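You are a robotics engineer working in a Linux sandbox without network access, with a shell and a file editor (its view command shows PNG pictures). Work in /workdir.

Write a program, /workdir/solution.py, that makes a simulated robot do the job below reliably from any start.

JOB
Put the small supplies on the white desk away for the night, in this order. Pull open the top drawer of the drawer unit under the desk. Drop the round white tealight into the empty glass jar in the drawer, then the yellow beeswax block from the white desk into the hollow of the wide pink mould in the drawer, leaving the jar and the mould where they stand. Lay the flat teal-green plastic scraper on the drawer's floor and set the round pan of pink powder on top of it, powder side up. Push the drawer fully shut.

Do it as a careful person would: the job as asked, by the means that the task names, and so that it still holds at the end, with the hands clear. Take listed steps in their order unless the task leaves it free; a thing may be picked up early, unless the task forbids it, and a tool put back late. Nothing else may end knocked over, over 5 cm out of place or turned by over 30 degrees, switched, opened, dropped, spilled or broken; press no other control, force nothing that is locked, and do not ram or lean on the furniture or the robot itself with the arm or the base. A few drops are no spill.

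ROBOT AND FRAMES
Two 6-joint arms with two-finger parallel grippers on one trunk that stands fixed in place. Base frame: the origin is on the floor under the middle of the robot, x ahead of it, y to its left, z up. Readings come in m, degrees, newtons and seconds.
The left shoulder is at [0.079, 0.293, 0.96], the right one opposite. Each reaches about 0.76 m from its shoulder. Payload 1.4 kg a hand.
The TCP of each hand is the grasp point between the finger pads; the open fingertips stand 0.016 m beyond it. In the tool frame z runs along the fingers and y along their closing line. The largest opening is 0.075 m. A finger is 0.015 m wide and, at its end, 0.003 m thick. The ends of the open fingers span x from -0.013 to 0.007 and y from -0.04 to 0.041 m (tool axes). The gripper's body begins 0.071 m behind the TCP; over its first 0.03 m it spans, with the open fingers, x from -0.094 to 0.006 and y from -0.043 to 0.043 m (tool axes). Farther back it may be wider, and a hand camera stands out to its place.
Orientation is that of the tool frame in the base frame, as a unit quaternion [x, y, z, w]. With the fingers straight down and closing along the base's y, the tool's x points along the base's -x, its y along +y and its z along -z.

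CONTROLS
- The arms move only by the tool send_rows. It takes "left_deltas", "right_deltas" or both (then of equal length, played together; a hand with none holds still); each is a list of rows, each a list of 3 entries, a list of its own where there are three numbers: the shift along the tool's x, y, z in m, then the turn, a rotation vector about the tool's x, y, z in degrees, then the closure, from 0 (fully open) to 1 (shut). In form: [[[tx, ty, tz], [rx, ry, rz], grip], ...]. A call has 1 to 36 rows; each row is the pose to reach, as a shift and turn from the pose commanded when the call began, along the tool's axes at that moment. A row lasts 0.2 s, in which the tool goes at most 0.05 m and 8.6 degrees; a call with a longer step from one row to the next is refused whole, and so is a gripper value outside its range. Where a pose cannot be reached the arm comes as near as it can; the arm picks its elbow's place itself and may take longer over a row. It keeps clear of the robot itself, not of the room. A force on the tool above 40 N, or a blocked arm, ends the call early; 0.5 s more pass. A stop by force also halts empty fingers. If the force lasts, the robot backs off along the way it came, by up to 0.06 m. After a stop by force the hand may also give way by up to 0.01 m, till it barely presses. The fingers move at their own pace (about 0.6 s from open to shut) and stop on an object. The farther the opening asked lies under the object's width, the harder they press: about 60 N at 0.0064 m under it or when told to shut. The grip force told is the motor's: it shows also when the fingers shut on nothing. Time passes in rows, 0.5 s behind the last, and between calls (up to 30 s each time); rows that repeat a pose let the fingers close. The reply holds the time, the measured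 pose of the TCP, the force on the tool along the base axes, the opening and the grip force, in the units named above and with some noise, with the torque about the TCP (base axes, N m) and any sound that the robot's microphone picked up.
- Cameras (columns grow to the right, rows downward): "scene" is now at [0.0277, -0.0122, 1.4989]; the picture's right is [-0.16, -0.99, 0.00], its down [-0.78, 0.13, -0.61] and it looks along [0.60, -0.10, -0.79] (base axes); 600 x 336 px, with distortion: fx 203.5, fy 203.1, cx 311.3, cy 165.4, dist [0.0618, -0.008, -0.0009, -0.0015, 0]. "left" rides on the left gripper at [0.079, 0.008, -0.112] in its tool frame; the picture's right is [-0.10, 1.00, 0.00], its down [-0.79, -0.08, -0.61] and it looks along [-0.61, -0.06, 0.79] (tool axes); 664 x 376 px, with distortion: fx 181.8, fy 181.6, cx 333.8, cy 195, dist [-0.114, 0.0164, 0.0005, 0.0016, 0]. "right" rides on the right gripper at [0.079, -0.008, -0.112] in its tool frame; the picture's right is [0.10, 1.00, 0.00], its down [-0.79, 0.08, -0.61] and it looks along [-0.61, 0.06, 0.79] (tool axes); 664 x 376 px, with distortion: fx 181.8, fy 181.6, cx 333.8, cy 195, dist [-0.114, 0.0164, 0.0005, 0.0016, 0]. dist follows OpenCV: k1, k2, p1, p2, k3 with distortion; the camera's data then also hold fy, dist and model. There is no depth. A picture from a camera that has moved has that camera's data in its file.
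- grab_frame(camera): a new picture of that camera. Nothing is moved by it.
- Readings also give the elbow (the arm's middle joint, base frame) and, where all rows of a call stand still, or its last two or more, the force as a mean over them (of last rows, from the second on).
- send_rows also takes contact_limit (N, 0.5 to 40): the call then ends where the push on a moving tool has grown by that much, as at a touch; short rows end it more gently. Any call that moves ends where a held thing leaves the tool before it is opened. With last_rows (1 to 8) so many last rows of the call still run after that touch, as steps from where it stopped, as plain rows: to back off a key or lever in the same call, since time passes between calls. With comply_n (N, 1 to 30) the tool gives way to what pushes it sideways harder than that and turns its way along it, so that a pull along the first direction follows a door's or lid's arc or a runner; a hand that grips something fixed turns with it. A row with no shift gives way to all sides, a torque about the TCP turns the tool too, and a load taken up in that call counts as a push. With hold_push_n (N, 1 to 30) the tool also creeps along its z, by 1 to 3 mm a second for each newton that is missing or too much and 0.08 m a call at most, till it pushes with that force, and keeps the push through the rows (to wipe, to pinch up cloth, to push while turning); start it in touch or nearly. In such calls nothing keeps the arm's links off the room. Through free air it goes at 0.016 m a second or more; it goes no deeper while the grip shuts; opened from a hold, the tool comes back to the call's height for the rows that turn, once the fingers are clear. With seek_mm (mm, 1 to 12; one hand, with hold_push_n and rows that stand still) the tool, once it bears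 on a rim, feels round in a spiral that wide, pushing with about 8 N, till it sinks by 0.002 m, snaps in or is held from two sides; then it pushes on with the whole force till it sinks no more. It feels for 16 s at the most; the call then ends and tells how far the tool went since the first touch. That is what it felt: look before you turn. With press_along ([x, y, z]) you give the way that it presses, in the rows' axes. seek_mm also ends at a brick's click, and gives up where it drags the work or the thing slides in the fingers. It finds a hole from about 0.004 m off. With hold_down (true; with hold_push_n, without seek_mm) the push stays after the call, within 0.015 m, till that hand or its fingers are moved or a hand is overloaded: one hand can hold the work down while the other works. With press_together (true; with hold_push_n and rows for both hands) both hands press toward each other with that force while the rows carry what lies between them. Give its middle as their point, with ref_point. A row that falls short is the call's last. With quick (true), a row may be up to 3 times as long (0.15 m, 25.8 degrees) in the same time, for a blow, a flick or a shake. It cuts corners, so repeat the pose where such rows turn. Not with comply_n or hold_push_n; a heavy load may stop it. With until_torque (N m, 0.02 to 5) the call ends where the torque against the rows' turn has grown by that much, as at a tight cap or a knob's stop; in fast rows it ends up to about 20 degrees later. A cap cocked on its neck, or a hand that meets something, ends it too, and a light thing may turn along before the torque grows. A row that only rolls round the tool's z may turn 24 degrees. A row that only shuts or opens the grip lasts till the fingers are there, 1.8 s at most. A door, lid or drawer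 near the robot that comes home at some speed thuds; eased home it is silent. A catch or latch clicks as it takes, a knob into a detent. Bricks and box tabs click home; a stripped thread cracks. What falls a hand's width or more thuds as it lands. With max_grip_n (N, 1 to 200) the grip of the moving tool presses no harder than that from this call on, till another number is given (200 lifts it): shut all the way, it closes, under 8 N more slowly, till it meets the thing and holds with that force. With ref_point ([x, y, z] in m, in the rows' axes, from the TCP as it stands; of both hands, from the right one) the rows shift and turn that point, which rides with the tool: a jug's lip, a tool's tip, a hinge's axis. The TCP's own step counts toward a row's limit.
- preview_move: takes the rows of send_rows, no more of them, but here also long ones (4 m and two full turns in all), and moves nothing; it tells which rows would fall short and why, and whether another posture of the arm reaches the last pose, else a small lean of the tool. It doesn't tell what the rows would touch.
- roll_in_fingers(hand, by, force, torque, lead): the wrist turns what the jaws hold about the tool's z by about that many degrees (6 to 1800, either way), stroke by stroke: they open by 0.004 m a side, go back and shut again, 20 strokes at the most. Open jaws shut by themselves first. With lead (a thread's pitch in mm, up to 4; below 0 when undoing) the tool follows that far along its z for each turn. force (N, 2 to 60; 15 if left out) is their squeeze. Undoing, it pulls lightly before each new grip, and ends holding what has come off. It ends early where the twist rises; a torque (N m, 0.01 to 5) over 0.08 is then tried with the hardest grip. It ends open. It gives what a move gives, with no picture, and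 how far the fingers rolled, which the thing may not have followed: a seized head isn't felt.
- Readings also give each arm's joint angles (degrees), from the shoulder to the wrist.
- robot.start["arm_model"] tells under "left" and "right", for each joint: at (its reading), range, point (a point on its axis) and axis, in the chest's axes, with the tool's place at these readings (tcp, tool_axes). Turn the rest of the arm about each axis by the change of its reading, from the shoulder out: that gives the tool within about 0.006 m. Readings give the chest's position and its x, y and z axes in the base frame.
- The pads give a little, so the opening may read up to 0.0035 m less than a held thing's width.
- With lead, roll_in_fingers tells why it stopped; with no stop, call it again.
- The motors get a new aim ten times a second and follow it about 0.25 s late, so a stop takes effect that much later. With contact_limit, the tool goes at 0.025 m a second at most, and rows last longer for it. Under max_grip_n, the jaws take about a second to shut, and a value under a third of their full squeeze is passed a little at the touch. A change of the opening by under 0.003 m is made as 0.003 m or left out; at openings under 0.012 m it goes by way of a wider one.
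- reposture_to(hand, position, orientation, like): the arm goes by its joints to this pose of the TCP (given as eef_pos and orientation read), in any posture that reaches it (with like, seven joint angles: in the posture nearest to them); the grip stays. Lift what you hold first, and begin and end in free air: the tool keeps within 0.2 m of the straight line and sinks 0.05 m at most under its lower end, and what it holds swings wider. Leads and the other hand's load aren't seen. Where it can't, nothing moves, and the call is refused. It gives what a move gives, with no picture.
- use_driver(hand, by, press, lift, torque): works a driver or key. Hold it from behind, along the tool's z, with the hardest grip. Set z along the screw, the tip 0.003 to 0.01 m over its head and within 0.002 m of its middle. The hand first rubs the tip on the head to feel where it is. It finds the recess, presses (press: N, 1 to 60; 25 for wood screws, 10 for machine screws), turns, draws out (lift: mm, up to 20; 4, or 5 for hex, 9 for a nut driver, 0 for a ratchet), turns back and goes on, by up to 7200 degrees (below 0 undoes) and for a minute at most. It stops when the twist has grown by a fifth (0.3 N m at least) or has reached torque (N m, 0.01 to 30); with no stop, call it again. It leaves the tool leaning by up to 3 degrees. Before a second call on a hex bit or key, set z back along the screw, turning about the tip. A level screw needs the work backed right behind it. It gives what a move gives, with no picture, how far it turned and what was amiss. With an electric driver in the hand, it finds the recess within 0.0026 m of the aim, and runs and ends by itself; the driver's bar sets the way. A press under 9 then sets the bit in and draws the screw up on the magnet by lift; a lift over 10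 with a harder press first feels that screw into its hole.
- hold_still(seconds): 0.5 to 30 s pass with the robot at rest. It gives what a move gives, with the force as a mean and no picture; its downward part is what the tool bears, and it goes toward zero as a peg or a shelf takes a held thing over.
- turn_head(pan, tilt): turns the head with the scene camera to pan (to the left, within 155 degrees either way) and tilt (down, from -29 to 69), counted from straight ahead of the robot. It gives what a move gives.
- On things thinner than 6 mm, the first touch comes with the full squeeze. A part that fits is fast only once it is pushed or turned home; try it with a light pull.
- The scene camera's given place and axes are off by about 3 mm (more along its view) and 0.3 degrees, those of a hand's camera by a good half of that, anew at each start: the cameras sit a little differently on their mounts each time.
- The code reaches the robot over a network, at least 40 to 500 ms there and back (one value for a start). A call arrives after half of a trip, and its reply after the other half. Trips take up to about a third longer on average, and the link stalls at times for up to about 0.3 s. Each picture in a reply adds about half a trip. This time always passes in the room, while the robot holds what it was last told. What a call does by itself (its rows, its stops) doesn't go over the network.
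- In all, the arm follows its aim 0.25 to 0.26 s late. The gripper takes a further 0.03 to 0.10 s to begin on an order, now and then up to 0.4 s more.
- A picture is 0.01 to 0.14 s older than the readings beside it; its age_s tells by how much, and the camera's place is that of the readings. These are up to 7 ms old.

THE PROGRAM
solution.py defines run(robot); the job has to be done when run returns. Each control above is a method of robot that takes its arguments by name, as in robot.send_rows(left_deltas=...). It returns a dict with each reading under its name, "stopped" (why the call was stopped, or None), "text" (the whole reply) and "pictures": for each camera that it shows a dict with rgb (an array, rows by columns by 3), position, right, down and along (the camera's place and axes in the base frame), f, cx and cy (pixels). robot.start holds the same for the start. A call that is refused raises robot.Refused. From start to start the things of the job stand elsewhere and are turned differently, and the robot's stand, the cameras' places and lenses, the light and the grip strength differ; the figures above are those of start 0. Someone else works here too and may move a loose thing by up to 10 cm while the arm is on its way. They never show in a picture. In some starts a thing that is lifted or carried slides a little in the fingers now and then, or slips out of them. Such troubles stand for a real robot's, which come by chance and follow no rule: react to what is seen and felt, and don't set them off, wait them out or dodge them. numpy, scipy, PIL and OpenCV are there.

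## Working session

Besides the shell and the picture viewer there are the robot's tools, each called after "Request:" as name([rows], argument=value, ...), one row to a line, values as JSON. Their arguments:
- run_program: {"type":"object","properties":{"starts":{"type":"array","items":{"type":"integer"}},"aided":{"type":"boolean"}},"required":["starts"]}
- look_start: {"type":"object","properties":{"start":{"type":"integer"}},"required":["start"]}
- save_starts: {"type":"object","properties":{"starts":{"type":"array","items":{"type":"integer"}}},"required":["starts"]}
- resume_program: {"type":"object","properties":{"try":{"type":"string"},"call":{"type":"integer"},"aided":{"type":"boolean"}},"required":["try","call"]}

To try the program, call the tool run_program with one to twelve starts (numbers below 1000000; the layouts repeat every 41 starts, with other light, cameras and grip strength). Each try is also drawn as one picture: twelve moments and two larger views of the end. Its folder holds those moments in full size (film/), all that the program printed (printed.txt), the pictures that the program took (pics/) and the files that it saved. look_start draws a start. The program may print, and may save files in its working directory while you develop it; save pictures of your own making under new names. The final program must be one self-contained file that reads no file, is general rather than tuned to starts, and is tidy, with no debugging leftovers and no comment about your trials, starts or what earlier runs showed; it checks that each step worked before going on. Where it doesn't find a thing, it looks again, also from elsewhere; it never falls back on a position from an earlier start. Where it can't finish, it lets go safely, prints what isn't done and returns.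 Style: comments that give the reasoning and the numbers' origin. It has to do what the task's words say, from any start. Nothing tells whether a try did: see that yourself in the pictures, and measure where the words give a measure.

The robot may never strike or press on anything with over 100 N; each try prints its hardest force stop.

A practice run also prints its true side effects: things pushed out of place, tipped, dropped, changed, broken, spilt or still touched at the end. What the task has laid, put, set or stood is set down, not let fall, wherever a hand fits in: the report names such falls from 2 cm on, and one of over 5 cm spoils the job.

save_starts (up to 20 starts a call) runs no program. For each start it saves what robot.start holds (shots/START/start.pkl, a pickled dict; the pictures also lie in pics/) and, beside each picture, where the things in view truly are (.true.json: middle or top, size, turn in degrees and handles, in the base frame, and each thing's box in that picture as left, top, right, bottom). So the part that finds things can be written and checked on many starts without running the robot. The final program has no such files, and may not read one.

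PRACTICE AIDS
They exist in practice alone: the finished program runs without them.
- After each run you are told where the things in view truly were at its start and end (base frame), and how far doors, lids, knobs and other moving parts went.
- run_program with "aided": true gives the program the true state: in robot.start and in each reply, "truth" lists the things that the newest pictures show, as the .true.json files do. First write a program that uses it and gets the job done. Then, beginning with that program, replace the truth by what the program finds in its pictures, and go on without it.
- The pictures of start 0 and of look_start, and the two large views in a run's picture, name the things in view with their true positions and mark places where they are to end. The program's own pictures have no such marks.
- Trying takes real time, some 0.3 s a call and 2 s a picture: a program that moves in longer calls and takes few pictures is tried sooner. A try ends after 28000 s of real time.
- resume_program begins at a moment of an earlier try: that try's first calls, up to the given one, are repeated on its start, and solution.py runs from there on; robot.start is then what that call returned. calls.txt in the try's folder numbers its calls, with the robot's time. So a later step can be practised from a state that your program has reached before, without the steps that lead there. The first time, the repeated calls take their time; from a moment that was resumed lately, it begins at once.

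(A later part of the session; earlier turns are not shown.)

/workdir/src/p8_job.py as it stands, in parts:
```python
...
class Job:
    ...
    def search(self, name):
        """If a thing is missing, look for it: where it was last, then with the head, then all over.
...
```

Request:
run_program(starts=[645232,326158,543174,556682,232494,493260,737372,503470,116201,589760,683105,145053], aided=true)

```text
start 645232: the program ran to its end; ended at 349 s after 194 calls; force stops 0; side effects: none; picture: runs/031_start645232/film.png
truly, at the start (base frame, m): top drawer unit drawer middle [0.43, 0.458, 0.554], slid to 0.0 (shut 0.0, open 0.535); tealight middle [0.337, 0.229, 0.758], turned 64.0 degrees; yellow beeswax block middle [0.643, 0.239, 0.758], turned -13.0 degrees; green plastic wax scraper middle [0.522, 0.414, 0.753], turned 107.0 degrees; pan of pink mica middle [0.314, 0.406, 0.756], turned -40.0 degrees; warming plate cord middle [0.29, 0.549, 0.757]; red glue tape roller middle [0.612, 0.41, 0.758], turned 0.0 degrees; dial middle [0.44, 0.65, 0.798], turned to 0.0 degrees (shut 0.0, open 355.0); kitchen timer middle [0.44, 0.65, 0.767], turned 0.0 degrees; warming plate plug middle [0.608, 0.624, 0.807], turned 0.0 degrees
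truly, at the end (base frame, m): top drawer unit drawer middle [0.43, 0.458, 0.554], slid to -0.0 (shut 0.0, open 0.535); tealight middle [0.529, 0.458, 0.553], turned 35.0 degrees; spare candle jar middle [0.528, 0.457, 0.571], turned 168.0 degrees; yellow beeswax block middle [0.409, 0.638, 0.56], turned -15.0 degrees; flat pink lotus mould middle [0.408, 0.639, 0.555], turned -177.0 degrees; green plastic wax scraper middle [0.337, 0.52, 0.541], turned 45.0 degrees; pan of pink mica middle [0.338, 0.521, 0.55], turned -54.0 degrees; blue hand fan middle [0.003, 0.675, 0.768], turned 16.0 degrees; fan rotor middle [-0.011, 0.723, 0.768], turned to 0.0 degrees (shut 0.0, open 360.0); warming plate cord middle [0.29, 0.549, 0.757]; warming plate middle [-0.213, 0.638, 0.804], turned 2.0 degrees; wick case lid middle [0.255, 0.818, 0.785], turned to -0.0 degrees (shut 0.0, open 125.0); tall rosebud mould middle [-0.096, 0.862, 0.78], turned 0.0 degrees
truly, parts that move: top drawer unit drawer slides from 0 (shut) to 535 (open) mm: 0 at the start, 0 to 535 on the way, -0 at the end; dial turns from 0 (shut) to 355 (open) degrees: 0 at the start, 0 to 0 on the way, 0 at the end; fan rotor turns from 0 (shut) to 360 (open) degrees: 0 at the start, 0 to 0 on the way, 0 at the end; wick case lid turns from 0 (shut) to 125 (open) degrees: -0 at the start, -0 to -0 on the way, -0 at the end; scale lamp key slides from 0 (shut) to 2 (open) mm: -0 at the start, -0 to -0 on the way, -0 at the end; middle drawer unit drawer slides from 0 (shut) to 535 (open) mm: 0 at the start, 0 to 0 on the way, 0 at the end; front wick peg jaw turns from 0 (shut) to 14 (open) degrees: -0 at the start, -0 to -0 on the way, -0 at the end; back wick peg jaw turns from 0 (shut) to 14 (open) degrees: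 -0 at the start, -0 to -0 on the way, -0 at the end

start 326158: the program ran to its end; ended at 468 s after 265 calls; force stops 0; side effects: none; picture: runs/031_start326158/film.png
truly, at the start (base frame, m): top drawer unit drawer middle [0.84, 0.161, 0.554], slid to 0.0 (shut 0.0, open 0.535); tealight middle [0.54, 0.112, 0.758], turned 133.0 degrees; yellow beeswax block middle [0.607, 0.051, 0.758], turned 131.0 degrees; green plastic wax scraper middle [0.72, 0.048, 0.753], turned -96.0 degrees; pan of pink mica middle [0.717, 0.256, 0.756], turned 129.0 degrees; warming plate middle [0.512, 0.743, 0.804], turned -43.0 degrees; blue hand fan middle [0.692, 0.617, 0.768], turned -29.0 degrees; fan rotor middle [0.716, 0.66, 0.768], turned to 0.0 degrees (shut 0.0, open 360.0); grey petal veiner middle [0.366, 0.911, 0.764], turned -38.0 degrees
truly, at the end (base frame, m): top drawer unit drawer middle [0.84, 0.161, 0.554], slid to 0.0 (shut 0.0, open 0.535); tealight middle [0.852, 0.153, 0.553], turned 87.0 degrees; spare candle jar middle [0.854, 0.154, 0.571], turned 59.0 degrees; yellow beeswax block middle [0.944, 0.338, 0.56], turned 135.0 degrees; flat pink lotus mould middle [0.94, 0.341, 0.555], turned 124.0 degrees; green plastic wax scraper middle [0.809, 0.261, 0.541], turned -60.0 degrees; pan of pink mica middle [0.81, 0.26, 0.55], turned 99.0 degrees
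truly, parts that move: top drawer unit drawer slides from 0 (shut) to 535 (open) mm: 0 at the start, 0 to 535 on the way, 0 at the end; fan rotor turns from 0 (shut) to 360 (open) degrees: 0 at the start, 0 to 0 on the way, 0 at the end; middle drawer unit drawer slides from 0 (shut) to 535 (open) mm: 0 at the start, 0 to 0 on the way, 0 at the end; back wick peg jaw turns from 0 (shut) to 14 (open) degrees: -0 at the start, -0 to -0 on the way, -0 at the end; middle wick peg jaw turns from 0 (shut) to 14 (open) degrees: -0 at the start, -0 to -0 on the way, -0 at the end; front wick peg jaw turns from 0 (shut) to 14 (open) degrees: -0 at the start, -0 to -0 on the way, -0 at the end; dial turns from 0 (shut) to 355 (open) degrees: 0 at the start, 0 to 0 on the way, 0 at the end; wick case lid turns from 0 (shut) to 125 (open) degrees: -0 at the start, -0 to -0 on the way, -0 at the end

start 543174: the program ran to its end; ended at 460 s after 265 calls; force stops 0; side effects: none; picture: runs/031_start543174/film.png
truly, at the start (base frame, m): top drawer unit drawer middle [0.84, 0.161, 0.554], slid to 0.0 (shut 0.0, open 0.535); tealight middle [0.578, 0.087, 0.758], turned -166.0 degrees; yellow beeswax block middle [0.638, 0.214, 0.758], turned -57.0 degrees; green plastic wax scraper middle [0.672, 0.337, 0.753], turned 51.0 degrees; pan of pink mica middle [0.411, 0.305, 0.756], turned -52.0 degrees; red glue tape roller middle [0.753, 0.18, 0.758], turned -45.0 degrees
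truly, at the end (base frame, m): top drawer unit drawer middle [0.84, 0.161, 0.554], slid to -0.0 (shut 0.0, open 0.535)
truly, parts that move: top drawer unit drawer slides from 0 (shut) to 535 (open) mm: 0 at the start, 0 to 535 on the way, -0 at the end; middle drawer unit drawer slides from 0 (shut) to 535 (open) mm: 0 at the start, 0 to 0 on the way, 0 at the end; back wick peg jaw turns from 0 (shut) to 14 (open) degrees: -0 at the start, -0 to -0 on the way, -0 at the end; middle wick peg jaw turns from 0 (shut) to 14 (open) degrees: -0 at the start, -0 to -0 on the way, -0 at the end; front wick peg jaw turns from 0 (shut) to 14 (open) degrees: -0 at the start, -0 to -0 on the way, -0 at the end; dial turns from 0 (shut) to 355 (open) degrees: 0 at the start, 0 to 0 on the way, 0 at the end; fan rotor turns from 0 (shut) to 360 (open) degrees: 0 at the start, 0 to 0 on the way, 0 at the end; wick case lid turns from 0 (shut) to 125 (open) degrees: -0 at the start, -0 to -0 on the way, -0 at the end

start 556682: the program ran to its end; ended at 371 s after 196 calls; force stops 0; side effects: none; picture: runs/031_start556682/film.png
truly, at the start (base frame, m): top drawer unit drawer middle [0.43, 0.508, 0.554], slid to 0.0 (shut 0.0, open 0.535); tealight middle [0.464, 0.447, 0.758], turned 6.0 degrees; yellow beeswax block middle [0.532, 0.257, 0.758], turned 33.0 degrees; green plastic wax scraper middle [0.386, 0.461, 0.753], turned -61.0 degrees; pan of pink mica middle [0.289, 0.419, 0.756], turned 180.0 degrees; warming plate cord middle [0.29, 0.599, 0.757]; dial middle [0.44, 0.7, 0.798], turned to 0.0 degrees (shut 0.0, open 355.0); kitchen timer middle [0.44, 0.7, 0.767], turned 0.0 degrees; red glue tape roller middle [0.587, 0.46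, 0.758], turned 0.0 degrees; warming plate plug middle [0.608, 0.674, 0.807], turned 0.0 degrees
truly, at the end (base frame, m): top drawer unit drawer middle [0.43, 0.508, 0.554], slid to -0.0 (shut 0.0, open 0.535); tealight middle [0.383, 0.55, 0.553], turned -54.0 degrees; spare candle jar middle [0.388, 0.549, 0.571], turned 172.0 degrees; yellow beeswax block middle [0.422, 0.722, 0.56], turned -1.0 degrees; flat pink lotus mould middle [0.419, 0.723, 0.555], turned -6.0 degrees; green plastic wax scraper middle [0.498, 0.587, 0.541], turned 149.0 degrees; pan of pink mica middle [0.496, 0.589, 0.55], turned 89.0 degrees; blue hand fan middle [0.003, 0.725, 0.768], turned 16.0 degrees; warming plate cord middle [0.29, 0.599, 0.757]; fan rotor middle [-0.011, 0.773, 0.768], turned to 0.0 degrees (shut 0.0, open 360.0); warming plate middle [-0.213, 0.688, 0.804], turned 2.0 degrees
truly, parts that move: top drawer unit drawer slides from 0 (shut) to 535 (open) mm: 0 at the start, 0 to 535 on the way, -0 at the end; dial turns from 0 (shut) to 355 (open) degrees: 0 at the start, 0 to 0 on the way, 0 at the end; fan rotor turns from 0 (shut) to 360 (open) degrees: 0 at the start, 0 to 0 on the way, 0 at the end; middle drawer unit drawer slides from 0 (shut) to 535 (open) mm: 0 at the start, 0 to 0 on the way, 0 at the end; back wick peg jaw turns from 0 (shut) to 14 (open) degrees: -0 at the start, -0 to -0 on the way, -0 at the end; front wick peg jaw turns from 0 (shut) to 14 (open) degrees: -0 at the start, -0 to -0 on the way, -0 at the end; middle wick peg jaw turns from 0 (shut) to 14 (open) degrees: -0 at the start, -0 to -0 on the way, -0 at the end; wick case lid turns from 0 (shut) to 125 (open) degrees: -0 at the start, -0 to -0 on the way, -0 at the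 end

start 232494: the program ran to its end; ended at 407 s after 221 calls; force stops 0; side effects: none; picture: runs/031_start232494/film.png
truly, at the start (base frame, m): top drawer unit drawer middle [0.53, 0.658, 0.554], slid to 0.0 (shut 0.0, open 0.535); tealight middle [0.525, 0.42, 0.758], turned -101.0 degrees; yellow beeswax block middle [0.649, 0.52, 0.758], turned -8.0 degrees; green plastic wax scraper middle [0.461, 0.648, 0.753], turned 155.0 degrees; pan of pink mica middle [0.391, 0.456, 0.756], turned -53.0 degrees; fan button middle [0.109, 0.854, 0.779], slid to -0.0 (shut 0.0, open 0.002); warming plate cord middle [0.39, 0.749, 0.757]; blue hand fan middle [0.103, 0.875, 0.768], turned 16.0 degrees; fan rotor middle [0.089, 0.923, 0.768], turned to 0.0 degrees (shut 0.0, open 360.0); warming plate middle [-0.113, 0.838, 0.804], turned 2.0 degrees; dial middle [0.54, 0.85, 0.798], turned to 0.0 degrees (shut 0.0, open 355.0); wick case lid middle [0.355, 1.018, 0.785], turned to -0.0 degrees (shut 0.0, open 125.0)
truly, at the end (base frame, m): top drawer unit drawer middle [0.53, 0.658, 0.554], slid to 0.0 (shut 0.0, open 0.535); warming plate middle [-0.113, 0.838, 0.804], turned 2.0 degrees; blue hand fan middle [0.103, 0.875, 0.768], turned 16.0 degrees
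truly, parts that move: top drawer unit drawer slides from 0 (shut) to 535 (open) mm: 0 at the start, 0 to 535 on the way, 0 at the end; fan button slides from 0 (shut) to 2 (open) mm: -0 at the start, -0 to -0 on the way, -0 at the end; fan rotor turns from 0 (shut) to 360 (open) degrees: 0 at the start, 0 to 0 on the way, 0 at the end; dial turns from 0 (shut) to 355 (open) degrees: 0 at the start, 0 to 0 on the way, 0 at the end; wick case lid turns from 0 (shut) to 125 (open) degrees: -0 at the start, -0 to -0 on the way, -0 at the end; middle drawer unit drawer slides from 0 (shut) to 535 (open) mm: 0 at the start, 0 to 0 on the way, 0 at the end; middle wick peg jaw turns from 0 (shut) to 14 (open) degrees: -0 at the start, -0 to -0 on the way, -0 at the end; front wick peg jaw turns from 0 (shut) to 14 (open) degrees: -0 at the start, -0 to -0 on the way, -0 at the end

start 493260: the program ran to its end; ended at 408 s after 207 calls; force stops 0; side effects: none; picture: runs/031_start493260/film.png
truly, at the start (base frame, m): top drawer unit drawer middle [0.769, 0.162, 0.554], slid to 0.0 (shut 0.0, open 0.535); tealight middle [0.478, 0.235, 0.758], turned -63.0 degrees; yellow beeswax block middle [0.585, 0.176, 0.758], turned -62.0 degrees; green plastic wax scraper middle [0.557, 0.381, 0.753], turned -28.0 degrees; pan of pink mica middle [0.435, 0.348, 0.756], turned -174.0 degrees; red glue tape roller middle [0.677, 0.186, 0.758], turned -45.0 degrees; warming plate cord middle [0.734, 0.325, 0.757]
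truly, at the end (base frame, m): top drawer unit drawer middle [0.769, 0.162, 0.554], slid to -0.0 (shut 0.0, open 0.535); tealight middle [0.964, 0.261, 0.553], turned -78.0 degrees; spare candle jar middle [0.957, 0.262, 0.571], turned 14.0 degrees; yellow beeswax block middle [0.752, 0.201, 0.56], turned -151.0 degrees; flat pink lotus mould middle [0.75, 0.205, 0.555], turned -36.0 degrees; green plastic wax scraper middle [0.794, 0.331, 0.541], turned -15.0 degrees; pan of pink mica middle [0.794, 0.33, 0.55], turned 141.0 degrees
truly, parts that move: top drawer unit drawer slides from 0 (shut) to 535 (open) mm: 0 at the start, 0 to 535 on the way, -0 at the end; middle drawer unit drawer slides from 0 (shut) to 535 (open) mm: 0 at the start, 0 to 0 on the way, 0 at the end; back wick peg jaw turns from 0 (shut) to 14 (open) degrees: -0 at the start, -0 to -0 on the way, -0 at the end; middle wick peg jaw turns from 0 (shut) to 14 (open) degrees: -0 at the start, -0 to -0 on the way, -0 at the end; front wick peg jaw turns from 0 (shut) to 14 (open) degrees: -0 at the start, -0 to -0 on the way, -0 at the end; dial turns from 0 (shut) to 355 (open) degrees: 0 at the start, 0 to 0 on the way, 0 at the end; fan rotor turns from 0 (shut) to 360 (open) degrees: 0 at the start, 0 to 0 on the way, 0 at the end; wick case lid turns from 0 (shut) to 125 (open) degrees: -0 at the start, -0 to -0 on the way, -0 at the end

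start 737372: the program ran to its end; ended at 445 s after 214 calls; force stops 0; side effects: none; picture: runs/031_start737372/film.png
truly, at the start (base frame, m): top drawer unit drawer middle [0.47, -0.558, 0.554], slid to 0.0 (shut 0.0, open 0.535); tealight middle [0.473, -0.433, 0.758], turned 171.0 degrees; yellow beeswax block middle [0.434, -0.337, 0.758], turned 150.0 degrees; green plastic wax scraper middle [0.404, -0.543, 0.753], turned 91.0 degrees; pan of pink mica middle [0.73, -0.329, 0.756], turned 45.0 degrees; red glue tape roller middle [0.355, -0.464, 0.758], turned 180.0 degrees; warming plate plug middle [0.292, -0.724, 0.807], turned 180.0 degrees; dial middle [0.46, -0.75, 0.798], turned to 0.0 degrees (shut 0.0, open 355.0); kitchen timer middle [0.46, -0.75, 0.767], turned 180.0 degrees; warming plate cord middle [0.61, -0.65, 0.757]
truly, at the end (base frame, m): top drawer unit drawer middle [0.47, -0.558, 0.554], slid to -0.0 (shut 0.0, open 0.535); warming plate plug middle [0.292, -0.724, 0.807], turned 180.0 degrees; red glue tape roller middle [0.355, -0.464, 0.758], turned 180.0 degrees
truly, parts that move: top drawer unit drawer slides from 0 (shut) to 535 (open) mm: 0 at the start, 0 to 535 on the way, -0 at the end; dial turns from 0 (shut) to 355 (open) degrees: 0 at the start, 0 to 0 on the way, 0 at the end; middle drawer unit drawer slides from 0 (shut) to 535 (open) mm: 0 at the start, 0 to 0 on the way, 0 at the end; back wick peg jaw turns from 0 (shut) to 14 (open) degrees: -0 at the start, -0 to -0 on the way, -0 at the end; middle wick peg jaw turns from 0 (shut) to 14 (open) degrees: -0 at the start, -0 to -0 on the way, -0 at the end; front wick peg jaw turns from 0 (shut) to 14 (open) degrees: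 -0 at the start, -0 to -0 on the way, -0 at the end; wick case lid turns from 0 (shut) to 125 (open) degrees: -0 at the start, -0 to -0 on the way, -0 at the end

start 503470: the program ran to its end; ended at 508 s after 249 calls; force stops 0; side effects: none; picture: runs/031_start503470/film.png
truly, at the start (base frame, m): top drawer unit drawer middle [0.84, 0.162, 0.554], slid to 0.0 (shut 0.0, open 0.535); tealight middle [0.576, 0.192, 0.758], turned -114.0 degrees; yellow beeswax block middle [0.481, 0.174, 0.758], turned -33.0 degrees; green plastic wax scraper middle [0.586, 0.333, 0.753], turned -145.0 degrees; pan of pink mica middle [0.463, 0.384, 0.756], turned -19.0 degrees
truly, at the end (base frame, m): top drawer unit drawer middle [0.84, 0.162, 0.554], slid to -0.0 (shut 0.0, open 0.535)
truly, parts that move: top drawer unit drawer slides from 0 (shut) to 535 (open) mm: 0 at the start, 0 to 535 on the way, -0 at the end; middle drawer unit drawer slides from 0 (shut) to 535 (open) mm: 0 at the start, 0 to 0 on the way, 0 at the end; back wick peg jaw turns from 0 (shut) to 14 (open) degrees: -0 at the start, -0 to -0 on the way, -0 at the end; middle wick peg jaw turns from 0 (shut) to 14 (open) degrees: -0 at the start, -0 to -0 on the way, -0 at the end; front wick peg jaw turns from 0 (shut) to 14 (open) degrees: -0 at the start, -0 to -0 on the way, -0 at the end; dial turns from 0 (shut) to 355 (open) degrees: 0 at the start, 0 to 0 on the way, 0 at the end; fan rotor turns from 0 (shut) to 360 (open) degrees: 0 at the start, 0 to 0 on the way, 0 at the end

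start 116201: the program ran to its end; ended at 549 s after 311 calls; force stops 0; side effects: none; picture: runs/031_start116201/film.png
truly, at the start (base frame, m): top drawer unit drawer middle [0.47, -0.658, 0.554], slid to 0.0 (shut 0.0, open 0.535); tealight middle [0.523, -0.52, 0.758], turned -80.0 degrees; yellow beeswax block middle [0.355, -0.572, 0.758], turned 113.0 degrees; green plastic wax scraper middle [0.468, -0.603, 0.753], turned 63.0 degrees; pan of pink mica middle [0.696, -0.503, 0.756], turned 170.0 degrees; red glue tape roller middle [0.355, -0.683, 0.758], turned 180.0 degrees; warming plate plug middle [0.292, -0.824, 0.807], turned -180.0 degrees; dial middle [0.46, -0.85, 0.798], turned to 0.0 degrees (shut 0.0, open 355.0); kitchen timer middle [0.46, -0.85, 0.767], turned -180.0 degrees
truly, at the end (base frame, m): top drawer unit drawer middle [0.47, -0.658, 0.554], slid to -0.0 (shut 0.0, open 0.535); red glue tape roller middle [0.355, -0.683, 0.758], turned 180.0 degrees; warming plate plug middle [0.292, -0.824, 0.807], turned -180.0 degrees
truly, parts that move: top drawer unit drawer slides from 0 (shut) to 535 (open) mm: 0 at the start, 0 to 535 on the way, -0 at the end; dial turns from 0 (shut) to 355 (open) degrees: 0 at the start, 0 to 0 on the way, 0 at the end; middle drawer unit drawer slides from 0 (shut) to 535 (open) mm: 0 at the start, 0 to 0 on the way, 0 at the end; back wick peg jaw turns from 0 (shut) to 14 (open) degrees: -0 at the start, -0 to -0 on the way, -0 at the end; front wick peg jaw turns from 0 (shut) to 14 (open) degrees: -0 at the start, -0 to -0 on the way, -0 at the end; middle wick peg jaw turns from 0 (shut) to 14 (open) degrees: -0 at the start, -0 to -0 on the way, -0 at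 the end

start 589760: the program ran to its end; ended at 414 s after 218 calls; force stops 0; side effects: none; picture: runs/031_start589760/film.png
truly, at the start (base frame, m): top drawer unit drawer middle [0.53, 0.558, 0.554], slid to 0.0 (shut 0.0, open 0.535); tealight middle [0.491, 0.393, 0.758], turned 123.0 degrees; yellow beeswax block middle [0.58, 0.351, 0.758], turned 128.0 degrees; green plastic wax scraper middle [0.439, 0.575, 0.753], turned 74.0 degrees; pan of pink mica middle [0.317, 0.366, 0.756], turned -151.0 degrees; fan button middle [0.109, 0.754, 0.779], slid to -0.0 (shut 0.0, open 0.002); blue hand fan middle [0.103, 0.775, 0.768], turned 16.0 degrees; fan rotor middle [0.089, 0.823, 0.768], turned to 0.0 degrees (shut 0.0, open 360.0); warming plate cord middle [0.39, 0.649, 0.757]; warming plate middle [-0.113, 0.738, 0.804], turned 2.0 degrees; wick case lid middle [0.355, 0.918, 0.785], turned to -0.0 degrees (shut 0.0, open 125.0); cream wick case middle [0.357, 0.915, 0.765], turned -13.0 degrees; wax chunk middle [0.177, 0.983, 0.797], turned 63.0 degrees; scale lamp key middle [0.283, 0.982, 0.782], slid to -0.0 (shut 0.0, open 0.002); dial middle [0.54, 0.75, 0.798], turned to 0.0 degrees (shut 0.0, open 355.0); wax chunk middle [0.185, 1.012, 0.797], turned 55.0 degrees
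truly, at the end (base frame, m): top drawer unit drawer middle [0.53, 0.558, 0.554], slid to -0.0 (shut 0.0, open 0.535); warming plate middle [-0.113, 0.738, 0.804], turned 2.0 degrees; warming plate cord middle [0.39, 0.649, 0.757]
truly, parts that move: top drawer unit drawer slides from 0 (shut) to 535 (open) mm: 0 at the start, 0 to 535 on the way, -0 at the end; fan button slides from 0 (shut) to 2 (open) mm: -0 at the start, -0 to -0 on the way, -0 at the end; fan rotor turns from 0 (shut) to 360 (open) degrees: 0 at the start, 0 to 0 on the way, 0 at the end; wick case lid turns from 0 (shut) to 125 (open) degrees: -0 at the start, -0 to -0 on the way, -0 at the end; scale lamp key slides from 0 (shut) to 2 (open) mm: -0 at the start, -0 to -0 on the way, -0 at the end; dial turns from 0 (shut) to 355 (open) degrees: 0 at the start, 0 to 0 on the way, 0 at the end; middle drawer unit drawer slides from 0 (shut) to 535 (open) mm: 0 at the start, 0 to 0 on the way, 0 at the end; back wick peg jaw turns from 0 (shut) to 14 (open) degrees: -0 at the start, -0 to -0 on the way, -0 at the end

start 683105: the program ran to its end; ended at 579 s after 301 calls; force stops 0; side effects: none; picture: runs/031_start683105/film.png
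truly, at the start (base frame, m): top drawer unit drawer middle [0.84, 0.161, 0.554], slid to 0.0 (shut 0.0, open 0.535); tealight middle [0.498, 0.17, 0.758], turned 149.0 degrees; yellow beeswax block middle [0.687, -0.031, 0.758], turned 59.0 degrees; green plastic wax scraper middle [0.757, 0.233, 0.753], turned 122.0 degrees; pan of pink mica middle [0.461, 0.232, 0.756], turned 58.0 degrees
truly, at the end (base frame, m): top drawer unit drawer middle [0.84, 0.161, 0.554], slid to -0.0 (shut 0.0, open 0.535); green plastic wax scraper middle [0.805, 0.164, 0.541], turned -150.0 degrees; pan of pink mica middle [0.805, 0.163, 0.55], turned 57.0 degrees; small weighing cup middle [-0.148, 0.665, 0.773], turned -45.0 degrees; tub of wax pellets middle [-0.269, 0.622, 0.785], turned 15.0 degrees; yellow beeswax block middle [-0.193, 0.766, 0.758], turned -50.0 degrees
truly, parts that move: top drawer unit drawer slides from 0 (shut) to 535 (open) mm: 0 at the start, 0 to 535 on the way, -0 at the end; middle drawer unit drawer slides from 0 (shut) to 535 (open) mm: 0 at the start, 0 to 0 on the way, 0 at the end; back wick peg jaw turns from 0 (shut) to 14 (open) degrees: -0 at the start, -0 to -0 on the way, -0 at the end; middle wick peg jaw turns from 0 (shut) to 14 (open) degrees: -0 at the start, -0 to -0 on the way, -0 at the end; front wick peg jaw turns from 0 (shut) to 14 (open) degrees: -0 at the start, -0 to -0 on the way, -0 at the end; dial turns from 0 (shut) to 355 (open) degrees: 0 at the start, 0 to 0 on the way, 0 at the end; wick case lid turns from 0 (shut) to 125 (open) degrees: -0 at the start, -0 to -0 on the way, -0 at the end; fan rotor turns from 0 (shut) to 360 (open) degrees: 0 at the start, 0 to 0 on the way, 0 at the end

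start 145053: the program ran to its end; ended at 421 s after 217 calls; force stops 0; side effects: none; picture: runs/031_start145053/film.png
truly, at the start (base frame, m): top drawer unit drawer middle [0.53, 0.558, 0.554], slid to 0.0 (shut 0.0, open 0.535); tealight middle [0.476, 0.387, 0.758], turned 27.0 degrees; yellow beeswax block middle [0.592, 0.431, 0.758], turned 12.0 degrees; green plastic wax scraper middle [0.508, 0.527, 0.753], turned 129.0 degrees; pan of pink mica middle [0.386, 0.351, 0.756], turned 108.0 degrees; warming plate cord middle [0.39, 0.649, 0.757]; fan button middle [0.109, 0.754, 0.779], slid to -0.0 (shut 0.0, open 0.002)
truly, at the end (base frame, m): top drawer unit drawer middle [0.53, 0.558, 0.554], slid to -0.0 (shut 0.0, open 0.535); warming plate middle [-0.113, 0.738, 0.804], turned 2.0 degrees; warming plate cord middle [0.39, 0.649, 0.757]
truly, parts that move: top drawer unit drawer slides from 0 (shut) to 535 (open) mm: 0 at the start, 0 to 535 on the way, -0 at the end; fan button slides from 0 (shut) to 2 (open) mm: -0 at the start, -0 to -0 on the way, -0 at the end; fan rotor turns from 0 (shut) to 360 (open) degrees: 0 at the start, 0 to 0 on the way, 0 at the end; middle drawer unit drawer slides from 0 (shut) to 535 (open) mm: 0 at the start, 0 to 0 on the way, 0 at the end; middle wick peg jaw turns from 0 (shut) to 14 (open) degrees: -0 at the start, -0 to -0 on the way, -0 at the end; back wick peg jaw turns from 0 (shut) to 14 (open) degrees: -0 at the start, -0 to -0 on the way, -0 at the end; front wick peg jaw turns from 0 (shut) to 14 (open) degrees: -0 at the start, -0 to -0 on the way, -0 at the end; dial turns from 0 (shut) to 355 (open) degrees: 0 at the start, 0 to 0 on the way, 0 at the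 end
```

```bash
cd /workdir && python3 dev/judge.py 031 | sed 's/ J \[.*\] / /'; grep -h '^!!' runs/031_*/trace.txt | grep -v click | cut -c1-140;  grep -h '^drift' runs/031_*/trace.txt | cut -c7-12 | xargs
```

```text
031_start116201 hd90 t547 tea 1 z0.544 t0|blk 5 z0.552 t0|scr z0.537|pan 0 z0.544 t0 |mv j0 m0 r0 |dr -0.0000 F17 moves 6 drags 0 slips 0 
031_start145053 hd-90 t0 tea 1 z0.544 t0|blk 4 z0.552 t0|scr z0.537|pan 3 z0.544 t0 |mv j0 m0 r0 |dr -0.0000 F18 moves 4 drags 0 slips 0 
031_start232494 hd-90 t0 tea 5 z0.544 t0|blk 3 z0.552 t0|scr z0.537|pan 2 z0.544 t0 |mv j0 m0 r0 |dr 0.0000 F21 moves 4 drags 0 slips 0 
031_start326158 hd-135 t467 tea 2 z0.544 t0|blk 5 z0.552 t0|scr z0.537|pan 1 z0.544 t0 |mv j0 m0 r0 |dr 0.0000 F21 moves 5 drags 1 slips 0 
031_start493260 hd-135 t0 tea 7 z0.544 t0|blk 4 z0.552 t0|scr z0.537|pan 1 z0.544 t0 |mv j0 m1 r0 |dr -0.0000 F22 moves 4 drags 0 slips 0 
031_start503470 hd-135 t507 tea 4 z0.544 t0|blk 3 z0.552 t0|scr z0.537|pan 4 z0.544 t0 |mv j1 m0 r0 |dr -0.0000 F20 moves 4 drags 0 slips 0 
031_start543174 hd-135 t459 tea 8 z0.544 t0|blk 6 z0.552 t0|scr z0.537|pan 2 z0.544 t0 |mv j0 m1 r0 |dr -0.0000 F19 moves 5 drags 0 slips 0 
031_start556682 hd-90 t369 tea 5 z0.544 t0|blk 3 z0.552 t0|scr z0.537|pan 3 z0.544 t0 |mv j0 m0 r0 |dr -0.0000 F14 moves 4 drags 0 slips 0 
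031_start589760 hd-90 t0 tea 2 z0.544 t0|blk 1 z0.552 t0|scr z0.537|pan 2 z0.544 t0 |mv j0 m0 r0 |dr -0.0000 F15 moves 4 drags 0 slips 0 
031_start645232 hd-90 t347 tea 1 z0.544 t0|blk 1 z0.552 t0|scr z0.537|pan 1 z0.544 t0 |mv j0 m0 r0 |dr -0.0000 F15 moves 4 drags 0 slips 0 
031_start683105 hd-135 t577 tea 3 z0.544 t0|blk 6 z0.552 t0|scr z0.537|pan 1 z0.544 t0 |mv j0 m0 r0 |dr -0.0000 F24 moves 5 drags 2 slips 0 
031_start737372 hd90 t0 tea 2 z0.544 t0|blk 1 z0.552 t0|scr z0.537|pan 3 z0.544 t0 |mv j0 m0 r0 |dr -0.0000 F17 moves 4 drags 0 slips 0 
-0.012 -0.007 -0.010 -0.016 -0.007 -0.008 -0.007 -0.006 -0.009 -0.004 -0.008 -0.010
```

```bash
cd /workdir && cat src/p5*.py; ls src
```

```text
# -------------------------------------------------------------- finding things
# The coloured part of each thing, from the middle of its foot, as measured in close pictures. Of the
# pan it is the powder. The scraper is ground to an edge at one end, and the mould tapers to its foot.
SHAPE = {"pan": circle(0.0217, 0.012),
         "block": np.vstack([rounded(0.0435, 0.0285, 0.001, 0), rounded(0.0435, 0.0285, 0.001, 0.0155)]),
         "scraper": np.vstack([rounded(0.0735, 0.0485, 0.004, 0), rounded(0.049, 0.0485, 0.003, 0.0065, -0.012)]),
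         "mould": np.vstack([rounded(0.1, 0.1, 0.012, 0), rounded(0.11, 0.11, 0.012, 0.033)])}
# Colours in the plane of log(R/G) and log(B/G): the hue's range in degrees and the least saturation.
COLOUR = {"block": (-95, -52, 0.25), "scraper": (155, 215, 0.17), "pan": (11, 50, 0.22),
          "mould": (9, 45, 0.4), "roller": (-15, 10, 0.4), "pegs": (-80, -40, 0.17)}
# The colourless things are drawn, as upright cones (radius and height of both ends, in mm) painted one
# over the other, with the log of their brightness against the surroundings as fitted to close
# pictures. The tealight: its shadow, the cup's wall, the cup's inside, the wax and the wick. The jar:
# its thick foot, its wall, the hollow, the bright rim and the mouth.
DRAWING = {name: [(np.vstack([circle(r0, z0), circle(r1, z1)]) / 1000, shade) for r0, z0, r1, z1, shade in cones]
           for name, cones in {
    "tealight": [(22.5, 0, 19, 17, -0.07), (19, 0, 19, 17, -0.12), (19, 17, 19, 17, -0.19),
                 (18, 15.5, 18, 15.5, 0.04), (0.6, 15.5, 0.6, 19.5, -0.22)],
    "jar": [(25.5, 0, 31.5, 68, -0.03), (25, 15, 33, 68, 0.13), (20, 12, 31, 68, 0.03),
            (31.5, 68, 31.5, 68, 0.2), (27.6, 68, 27.6, 68, 0.04)]}.items()}
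# The least match for a thing that is expected at a place, and for one that might be anywhere. In plain
# view the tealight scores 0.6 to 0.9 and the jar 0.3 to 0.75; other things up to 0.55 and 0.4.
KNOWN_MATCH, NEW_MATCH = {"tealight": 0.45, "jar": 0.28}, {"tealight": 0.6, "jar": 0.45}
GRAIN = 0.007               # detail fainter than this (in log brightness) is the camera's own


def regions(world):
    """Where loose things can lie: the level of the desk and of the drawer's floor, each with its
    bounds (a from, a to, u from, u to)."""
    found = {DESK_TOP: (-CLEAR_DEPTH, DESK_EDGE, -0.62, DESK_END)}
    if world.opening > 0.3:
        found[FLOOR_Z] = (PANEL_FACE, world.opening + INNER_FRONT, -INNER_HALF, INNER_HALF)
    return found


def within(world, points, bounds, margin=0.0):
    a, u, _ = np.moveaxis(world.local(points), -1, 0)
    return (a > bounds[0] + margin) & (a < bounds[1] - margin) & (u > bounds[2] + margin) & (u < bounds[3] - margin)


def cuts(eye, points, solid):
    """Whether the straight line from `eye` to each point passes through a box."""
    x, y, yaw, half_l, half_w, _, low, high = solid
    middle, half = np.array([x, y, (low + high) / 2]), np.array([half_l, half_w, (high - low) / 2])
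    begin, run = (eye - middle) @ turn(2, yaw), (points - eye) @ turn(2, yaw) + 1e-9
    one, two = (-half - begin) / run, (half - begin) / run
    return np.maximum(np.minimum(one, two).max(-1), 0) < np.minimum(np.maximum(one, two).min(-1), 1)


def screened(world, eye, points, also=()):
    """Whether the furniture, or a thing named in `also`, stands between `eye` and each point."""
    solids, names = world.solids(), ("desk", "unit", "panel", "near_wall", "far_wall", "front_wall") + also
    return np.any([cuts(eye, points, solids[name]) for name in names if name in solids], axis=0)


def detail(image):
    """Fine detail alone, without the grain and without soft shadows and gleams."""
    return cv2.GaussianBlur(image, (0, 0), 0.7) - cv2.GaussianBlur(image, (0, 0), 2.5)


class Sight:
    """What one view shows of the loose things."""

    def __init__(self, view, world):
        self.view, self.world = view, world
        # The desk and the drawer are white, so their middle colour is the camera's cast.
        white = np.vstack([world.point(*combos(np.linspace(a0, a1, 24)[1:-1], np.linspace(u0, u1, 30)[1:-1]), level + 0.001)
                           for level, (a0, a1, u0, u1) in regions(world).items()])
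        white = white[self.in_sight(white)]
        tint = np.stack([view.sample(white, view.rgb[..., k]) for k in range(3)], 1)
        tint = np.median((tint + 1) / (tint + 1).mean(1, keepdims=True), axis=0) if len(white) > 10 else np.ones(3)
        self.rgb = view.rgb / np.float32(tint)
        light = np.log(self.rgb + 10)
        self.chroma = light[..., [0, 2]] - light[..., 1:2]
        smooth = cv2.GaussianBlur(self.chroma, (0, 0), 0.7)
        self.hue = np.degrees(np.arctan2(smooth[..., 1], smooth[..., 0]))
        self.saturation = np.hypot(smooth[..., 0], smooth[..., 1])
        # Hard edges and glints are held down, or they would drown the faint ones that are sought.
        # From straight above, the jar's rim is less bright than speckled, so speckle counts as brightness.
        grey = light.mean(2)
        speckle = np.minimum(np.abs(grey - cv2.GaussianBlur(grey, (0, 0), 0.7)), 0.03)
        self.fine = {name: 0.07 * np.tanh(detail(image) / 0.07)
                     for name, image in (("tealight", grey), ("jar", grey + 8 * speckle))}

    def in_sight(self, points):
        """Which points are in the picture, with neither the robot nor the furniture before them."""
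        return np.isfinite(self.view.sample(points, self.view.grey)) & ~screened(self.world, self.view.pos, points)

    # ---- coloured things
    def coloured(self, name):
        low, high, least = COLOUR[name]
        return ((self.hue - low) % 360 < high - low) & (self.saturation > least) & (self.view.hidden == 0)

    def cover(self, points):
        """The pixels in sight within the outline of some points."""
        mask, uv = np.zeros_like(self.view.hidden), self.view.project(points)
        uv = uv[uv[:, 0] > -999]
        if len(uv) > 2:
            cv2.fillConvexPoly(mask, cv2.convexHull(np.int32(np.round(8 * uv))), 1, shift=3)
        return (mask > 0) & (self.view.hidden == 0)

    def fit(self, name, start, spread, reaches=(10, 7, 4, 3, 2, 2)):
        """Fit a thing's outline to the edges of its colour. `start` is x, y, z and heading, and
        `spread` how well each is known. Gives the fit and the shares of the outline that are in
        sight and that match."""
        view, hue = self.view, rad(np.mean(COLOUR[name][:2]))
        start, info = np.array(start, float), np.diag(1 / np.square(spread))
        fit, axis = start.copy(), np.float32([np.cos(hue), np.sin(hue)])
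        # Ratios of colours take no notice of shading, but only differences put a blurred edge where it is.
        coarse, exact = self.chroma @ axis, (self.rgb[..., [0, 2]] - self.rgb[..., 1:2]) @ axis / 60

        def body(x):
            return SHAPE[name] @ turn(2, x[3]).T + x[:3]

        for reach in reaches:
            local = (body(fit) - view.pos) @ view.rot
            if local[:, 2].min() < 0.02:
                return fit, 0.0, 0.0
            flat = local[:, :2] / local[:, 2:]
            first = cv2.convexHull(np.float32(flat), returnPoints=False)[:, 0]
            second = np.roll(first, -1)
            along = np.r_[0, np.cumsum(np.linalg.norm(flat[second] - flat[first], axis=1) + 1e-9)]
            marks = np.interp((np.arange(64) + 0.5) / 64 * along[-1], along, np.arange(len(along)))
            first, second, share = first[marks.astype(int)], second[marks.astype(int)], marks[:, None] % 1

            def outline(x, on=0.0):
                return body(x)[first] * (1 - share - on) + body(x)[second] * (share + on)

            uv = view.project(outline(fit))
            run = unit(view.project(outline(fit, 0.01)) - uv)
            normals = np.stack([run[:, 1], -run[:, 0]], 1)
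            offset, strength = edge_offsets(view, uv, normals, coarse if reach > 3 else exact, reach)
            seen = np.isfinite(strength) & self.in_sight(outline(fit) + 0.012 * UP)
            good = seen & (strength > 0.03)
            jacobian = np.stack([((view.project(outline(fit + 1e-5 * e)) - uv) * normals).sum(1) / 1e-5
                                 for e in np.eye(4)], 1)[good]
            step = np.zeros(4)
            for scale in (2 * reach, reach, reach / 2):
                step += robust_step(jacobian @ step - offset[good], jacobian, 0.8, info, fit + step - start, scale)[0]
            fit += step
        close = np.abs(jacobian @ step - offset[good]) < 0.9
        return fit, seen.mean(), close.sum() / max(seen.sum(), 1)

    def search_coloured(self, name, level, known):
        """Of the patches of a thing's colour, the one that its shape fits best: foot and heading, or None."""
        view, mask, middle = self.view, self.coloured(name), SHAPE[name].mean(0) * UP
        bounds = regions(self.world).get(DESK_TOP if level > PANEL_TOP else FLOOR_Z)
        count, labels, stats, centres = cv2.connectedComponentsWithStats(np.uint8(mask))
        best = (0.55, None)

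        def overlap(x, patch):
            shown = self.cover(SHAPE[name] @ turn(2, x[3]).T + x[:3])
            return (shown & mask).sum() / max((shown | patch).sum(), 1)

        for k in np.argsort(-stats[1:, 4])[:12] + 1:
            patch, pos = labels == k, view.meet(centres[k], level + middle[2]) - middle
            if not (bounds and within(self.world, pos, bounds, -0.01) and self.in_sight(pos[None] + middle + 0.01 * UP)[0]):
                continue
            if not 0.25 < stats[k, 4] / max(self.cover(SHAPE[name] + pos).sum(), 1) < 2.5 or stats[k, 4] < 8:
                continue
            if name == "block" and level < PANEL_TOP and np.median(self.saturation[patch]) < 0.37:
                continue                # the wooden pegs in the drawer have nearly its hue, but are paler
            starts = [np.r_[pos, yaw] for yaw in rad(np.arange(0, 1 if name == "pan" else 180, 15))]
            starts += [np.r_[known.pos, known.yaw]] if known else []
            start = max(starts, key=lambda x: overlap(x, patch))
            for half_turn in (0, np.pi) if name == "scraper" else (0,):
                fit, seen, match = self.fit(name, start + [0, 0, 0, half_turn], [0.03, 0.03, 0.012, 0.3])
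                fit, seen, match = self.fit(name, fit, [0.05, 0.05, 0.03, 0.3], (4, 3, 2))
                quality = 0.5 * (overlap(fit, patch) + match)
                if seen > 0.55 and match > 0.4 and abs(fit[2] - level) < 0.05 and quality > best[0]:
                    best = (quality, fit)
        return best[1]

    # ---- colourless things
    def match(self, name, pos, reach):
        """Slide the drawing of a thing at `pos` over the picture, by up to `reach` px. Gives how well
        it matches at best and the place there, at the same distance. The measure is the mean of the
        correlations of its six sectors, so that no single strong edge passes for the thing."""
        view, top = self.view, pos + SIZE[name][2] * UP
        patches, middle = [view.project(pos + points) for points, _ in DRAWING[name]], view.project(top)
        corner = np.floor(np.vstack(patches).min(0)).astype(int) - 4
        size = np.ceil(np.vstack(patches).max(0)).astype(int) + 5 - corner
        if corner.min() < -900 or size.max() > 200:
            return 0.0, pos
        canvas = np.zeros(4 * size[::-1], np.float32)
        for uv, (_, shade) in zip(patches, DRAWING[name]):
            cv2.fillConvexPoly(canvas, cv2.convexHull(np.int32(np.round(32 * (uv - corner) + 12))), shade, shift=3)
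        drawing = detail(cv2.resize(canvas, tuple(size), interpolation=cv2.INTER_AREA))
        shift = np.float32([[1, 0, reach - corner[0]], [0, 1, reach - corner[1]]])
        window, hidden = (cv2.warpAffine(image, shift, tuple(size + 2 * reach)) for image in (self.fine[name], view.hidden))
        window[hidden > 0] = 0
        inked = cv2.dilate(np.abs(drawing), np.ones((3, 3))) > 0.004
        x, y = np.meshgrid(*[np.arange(n) - at for n, at in zip(size, middle - corner)])
        sector, score = np.int32(np.arctan2(y, x) % (2 * np.pi) // (np.pi / 3)), 0.0
        for k in range(6):
            weight = np.float32(inked & (sector == k))
            power = np.maximum(cv2.matchTemplate(window ** 2, weight, cv2.TM_CCORR), 0) + GRAIN ** 2 * weight.sum()
            score = score + (cv2.matchTemplate(window, drawing * weight, cv2.TM_CCORR)
                             / np.sqrt(power * (drawing ** 2 * weight).sum() + 1e-12) / 6)
        row, col = np.add(np.unravel_index(score[1:-1, 1:-1].argmax(), (2 * reach - 1,) * 2), 1)
        across, down = score[row, col - 1:col + 2], score[row - 1:row + 2, col]
        part = np.array([summit(*across), summit(*down)])
        best = score[row, col] + 0.25 * part @ [across[2] - across[0], down[2] - down[0]]
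        ray = view.ray(middle + [col, row] + part - reach)
        return best, pos + view.pos + ray * np.linalg.norm(top - view.pos) - top

    def match_freely(self, name, pos, reach=3):
        """The same, with the distance found from the thing's size."""
        def tries(scales, reach):
            sight = pos + SIZE[name][2] * UP - self.view.pos
            return [self.match(name, pos + scale * sight, reach) for scale in scales], sight

        pos = max(tries([-0.06, 0, 0.06], reach)[0], key=lambda one: one[0])[1]
        fine, sight = tries(np.arange(-0.08, 0.081, 0.02), 3)
        scores = np.array([score for score, _ in fine])
        k = scores[1:-1].argmax() + 1
        return scores[k], fine[k][1] + 0.02 * summit(*gaussian_filter1d(scores, 0.7)[k - 1:k + 2]) * sight

    def scale(self, points):
        """Pixels to a metre at some points, the way in which the lens stretches them most."""
        return np.max([np.linalg.norm(self.view.project(points + 0.01 * axis) - self.view.project(points), axis=-1)
                       for axis in np.eye(3)], axis=0) / 0.01

    def follow_drawn(self, name, pos, reach):
        """How well a colourless thing matches within `reach` (m) of where it should be, and its foot."""
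        top = pos + SIZE[name][2] * UP
        if not self.in_sight(top + circle(0.015, 0)).any() or not 170 < self.scale(top) < 3000:
            return 0.0, pos
        return self.match_freely(name, pos, int(reach * self.scale(top)) + 3)

    def search_drawn(self, name, level):
        """The same anywhere on a level. At a flat angle any straight edge looks like a rim, so such
        places are left to other views."""
        view, rise, bounds = self.view, SIZE[name][2] * UP, regions(self.world)[level]
        seeds = self.world.point(*combos(np.arange(*bounds[:2], 0.035) + 0.02, np.arange(*bounds[2:], 0.035) + 0.02), level)
        scales = self.scale(seeds + rise)
        usable = self.in_sight(seeds + rise) & (unit(view.pos - seeds - rise)[:, 2] > 0.4) & (scales > 170) & (scales < 3000)
        tries = [self.match(name, seed, int(0.022 * scale) + 2) for seed, scale in zip(seeds[usable], scales[usable])]
        found = []
        for _, pos in sorted(tries, key=lambda one: -one[0])[:6]:
            pos = view.meet(view.project(pos + rise), level + rise[2]) - rise
            tint = self.saturation[self.cover(pos + rise + circle(0.022, 0))]
            if within(self.world, pos, bounds, 0.005) and len(tint) and np.median(tint) < 0.13:
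                found.append(self.match_freely(name, pos))
        return max(found, key=lambda one: one[0], default=(0.0, None))

    def wax_in(self, jar):
        """How much it looks as if the tealight stood in the jar, whose floor is 7.5 mm high: up to 0.34
        for an empty jar. Through the glass the drawing matches poorly, but the wax is brighter than the
        ring round it, and an empty jar's middle is darker."""
        foot, light = jar.pos + 0.0075 * UP, np.log(self.view.grey + 10)
        x, y = combos(*[[0, -0.003, 0.003]] * 2)
        places = foot + np.stack([x, y, 0 * x], 1)[:, None]
        disc, ring = (self.view.sample(places + np.vstack([circle(r / 1000, 0.0165) for r in radii]), light)
                      for radii in ((6, 10, 13, 15.5), (20.5, 22, 23.5)))
        if np.isnan(disc).mean() > 0.3 or not self.in_sight(foot[None] + 0.017 * UP)[0]:
            return 0.0
        contrast = np.nanpercentile(disc, 30, axis=1) - np.nanmedian(ring, axis=1)
        return self.follow_drawn("tealight", foot, 0.01)[0] + contrast[0] + contrast.max()

    # ---- any thing
    def find(self, name, level):
        """Foot and heading of the thing that rests on `level`, or None. How far off it is comes from its size."""
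        known = self.world.things.get(name)
        known = known if known and abs(known.pos[2] - level) < 0.05 else None
        if name not in DRAWING:
            return self.search_coloured(name, level, known)
        score, pos = self.follow_drawn(name, known.pos, 0.025) if known else (0.0, None)
        if score < NEW_MATCH[name]:
            new_score, new_pos = self.search_drawn(name, level)
            score, pos = (new_score, new_pos) if new_score > NEW_MATCH[name] else (score, pos)
        return np.r_[pos, 0] if score > KNOWN_MATCH[name] else None

    def survey(self, levels, unsure):
        """Those things that are in sight, each on one of the `levels` given by its name, and how much
        higher the camera truly is than was thought, where its height is `unsure` (m)."""
        found = {}
        for name in levels:
            for level in levels[name]:
                fit = self.find(name, level) if name not in found and level in regions(self.world) else None
                if fit is None:
                    continue
                top = fit[:3] + SIZE[name][2] * UP
                sight = top - self.view.pos
                # From afar and at a flat angle, the place is too uncertain; and a vessel's own parts can pass for a supply.
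                if np.linalg.norm(sight) > 0.2 and unit(sight)[2] > -0.35 or name in SUPPLIES and self.in_vessel(top, level):
                    continue
                # Its size tells the thing's height to 1.5 % and 0.3 px, the camera's aim to 0.3 degrees and 1 mm.
                by_size = (0.015 ** 2 + (0.3 / (SIZE[name][1] * self.scale(top))) ** 2) * sight[2] ** 2
                found[name] = (fit, level, sight, by_size, 0.005 ** 2 * sight @ sight + 0.001 ** 2)
        gaps = np.array([level - fit[2] for fit, level, *_ in found.values()])
        sigma, rise = np.sqrt([by_size + by_aim for *_, by_size, by_aim in found.values()]), 0.0
        for scale in (1.0, 6 * sigma, 3 * sigma):
            rise += robust_step(rise - gaps, np.ones((len(gaps), 1)), sigma, np.eye(1) / unsure ** 2, [rise], scale)[0][0]
        things = {}
        for name, (fit, level, sight, by_size, by_aim) in found.items():
            pos = fit[:3] + sight / sight[2] * (level - fit[2] - rise) * by_size / (by_size + by_aim)
            things[name] = Thing(name, [*pos[:2], level], fit[3])
        return things, rise

    def in_vessel(self, point, level):
        """Whether the line of sight through a point leads into the jar or the mould."""
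        uv = self.view.project(point)
        return level == FLOOR_Z and any(
            distance(self.view.meet(uv, level + 0.02), self.world.things[name].solid()) < 0
            for name in VESSELS if name in self.world.things)

    def bystander(self, name, level):
        """The rectangle round a coloured thing that is only to be kept clear of. If it is partly
        hidden, what was known of it before is kept."""
        mask = self.coloured(name)
        for thing in self.world.things.values():
            if thing.name not in BYSTANDERS:
                mask &= ~self.cover(thing.outline(0.008))
        rows, cols = np.nonzero(mask)
        points = self.view.meet(np.stack([cols, rows], 1).astype(float), level + 0.008)
        steep = unit(self.view.pos - points)[:, 2] > 0.35
        points = points[steep & within(self.world, points, regions(self.world)[level], 0.004) & self.in_sight(points)]
        if len(points) >= 12:
            points = points[np.linalg.norm(points - np.median(points, axis=0), axis=1) < 0.075]
        if len(points) < 12:
            return None
        middle, sides, angle = cv2.minAreaRect(np.float32(points[:, :2]))
        thing = Thing(name, [*middle, level], rad(angle), (*sides, 0.016, 0.002))
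        whole = name not in self.world.things or self.in_sight(thing.outline(0.01) + 0.001 * UP).all()
        return thing if whole and 0.05 < max(sides) < 0.15 and min(sides) > 0.015 else None


dev_a.py
dev_b.py
dev_c.py
dev_d.py
dev_e.py
dev_log.py
p1_kin.py
p2_world.py
p3_arm.py
p4_view.py
p5_find.py
p6_drawer.py
p7_plan.py
p8_job.py
```

```bash
cd /workdir && cat src/p*.py | grep -v '\.say(' > /tmp/final.py && cat > /tmp/lint.py <<'E'
import ast,re,sys,collections
src=open('/tmp/final.py').read();t=ast.parse(src)
names=collections.Counter(re.findall(r'[A-Za-z_]\w*',re.sub(r'#.*|"""(?:.|\n)*?"""','',src)))
print('once:',[n for n,c in names.items() if c==1 and re.search(r'(def |class |import .*|^|, |self\.)'+n+r'\b(\(self|\s*[,=]|$)',src,re.M) and not re.search(r'(np|cv2|Rotation|linalg)\.'+n,src)])
for f in ast.walk(t):
    if isinstance(f,ast.FunctionDef):
        st={n.id for n in ast.walk(f) if isinstance(n,ast.Name) and isinstance(n.ctx,ast.Store)}|{a.arg for a in f.args.args}
        ld={n.id for n in ast.walk(f) if isinstance(n,ast.Name) and isinstance(n.ctx,ast.Load)}
        u=st-ld-{'_','self'}
        if u: print(f.name,u)
print(len(src.split('\n')),'lines; longest',max(map(len,src.split('\n'))),sum(len(l)>125 for l in src.split('\n')))
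E
python3 /tmp/lint.py
```

```text
once: ['INNER_BACK', 'like', 'contact_limit', 'cval', 'mode', 'borderMode', 'truncate', 'returnPoints', 'interpolation', 'default', 'its']
search_coloured {'count'}
2017 lines; longest 139 7
```

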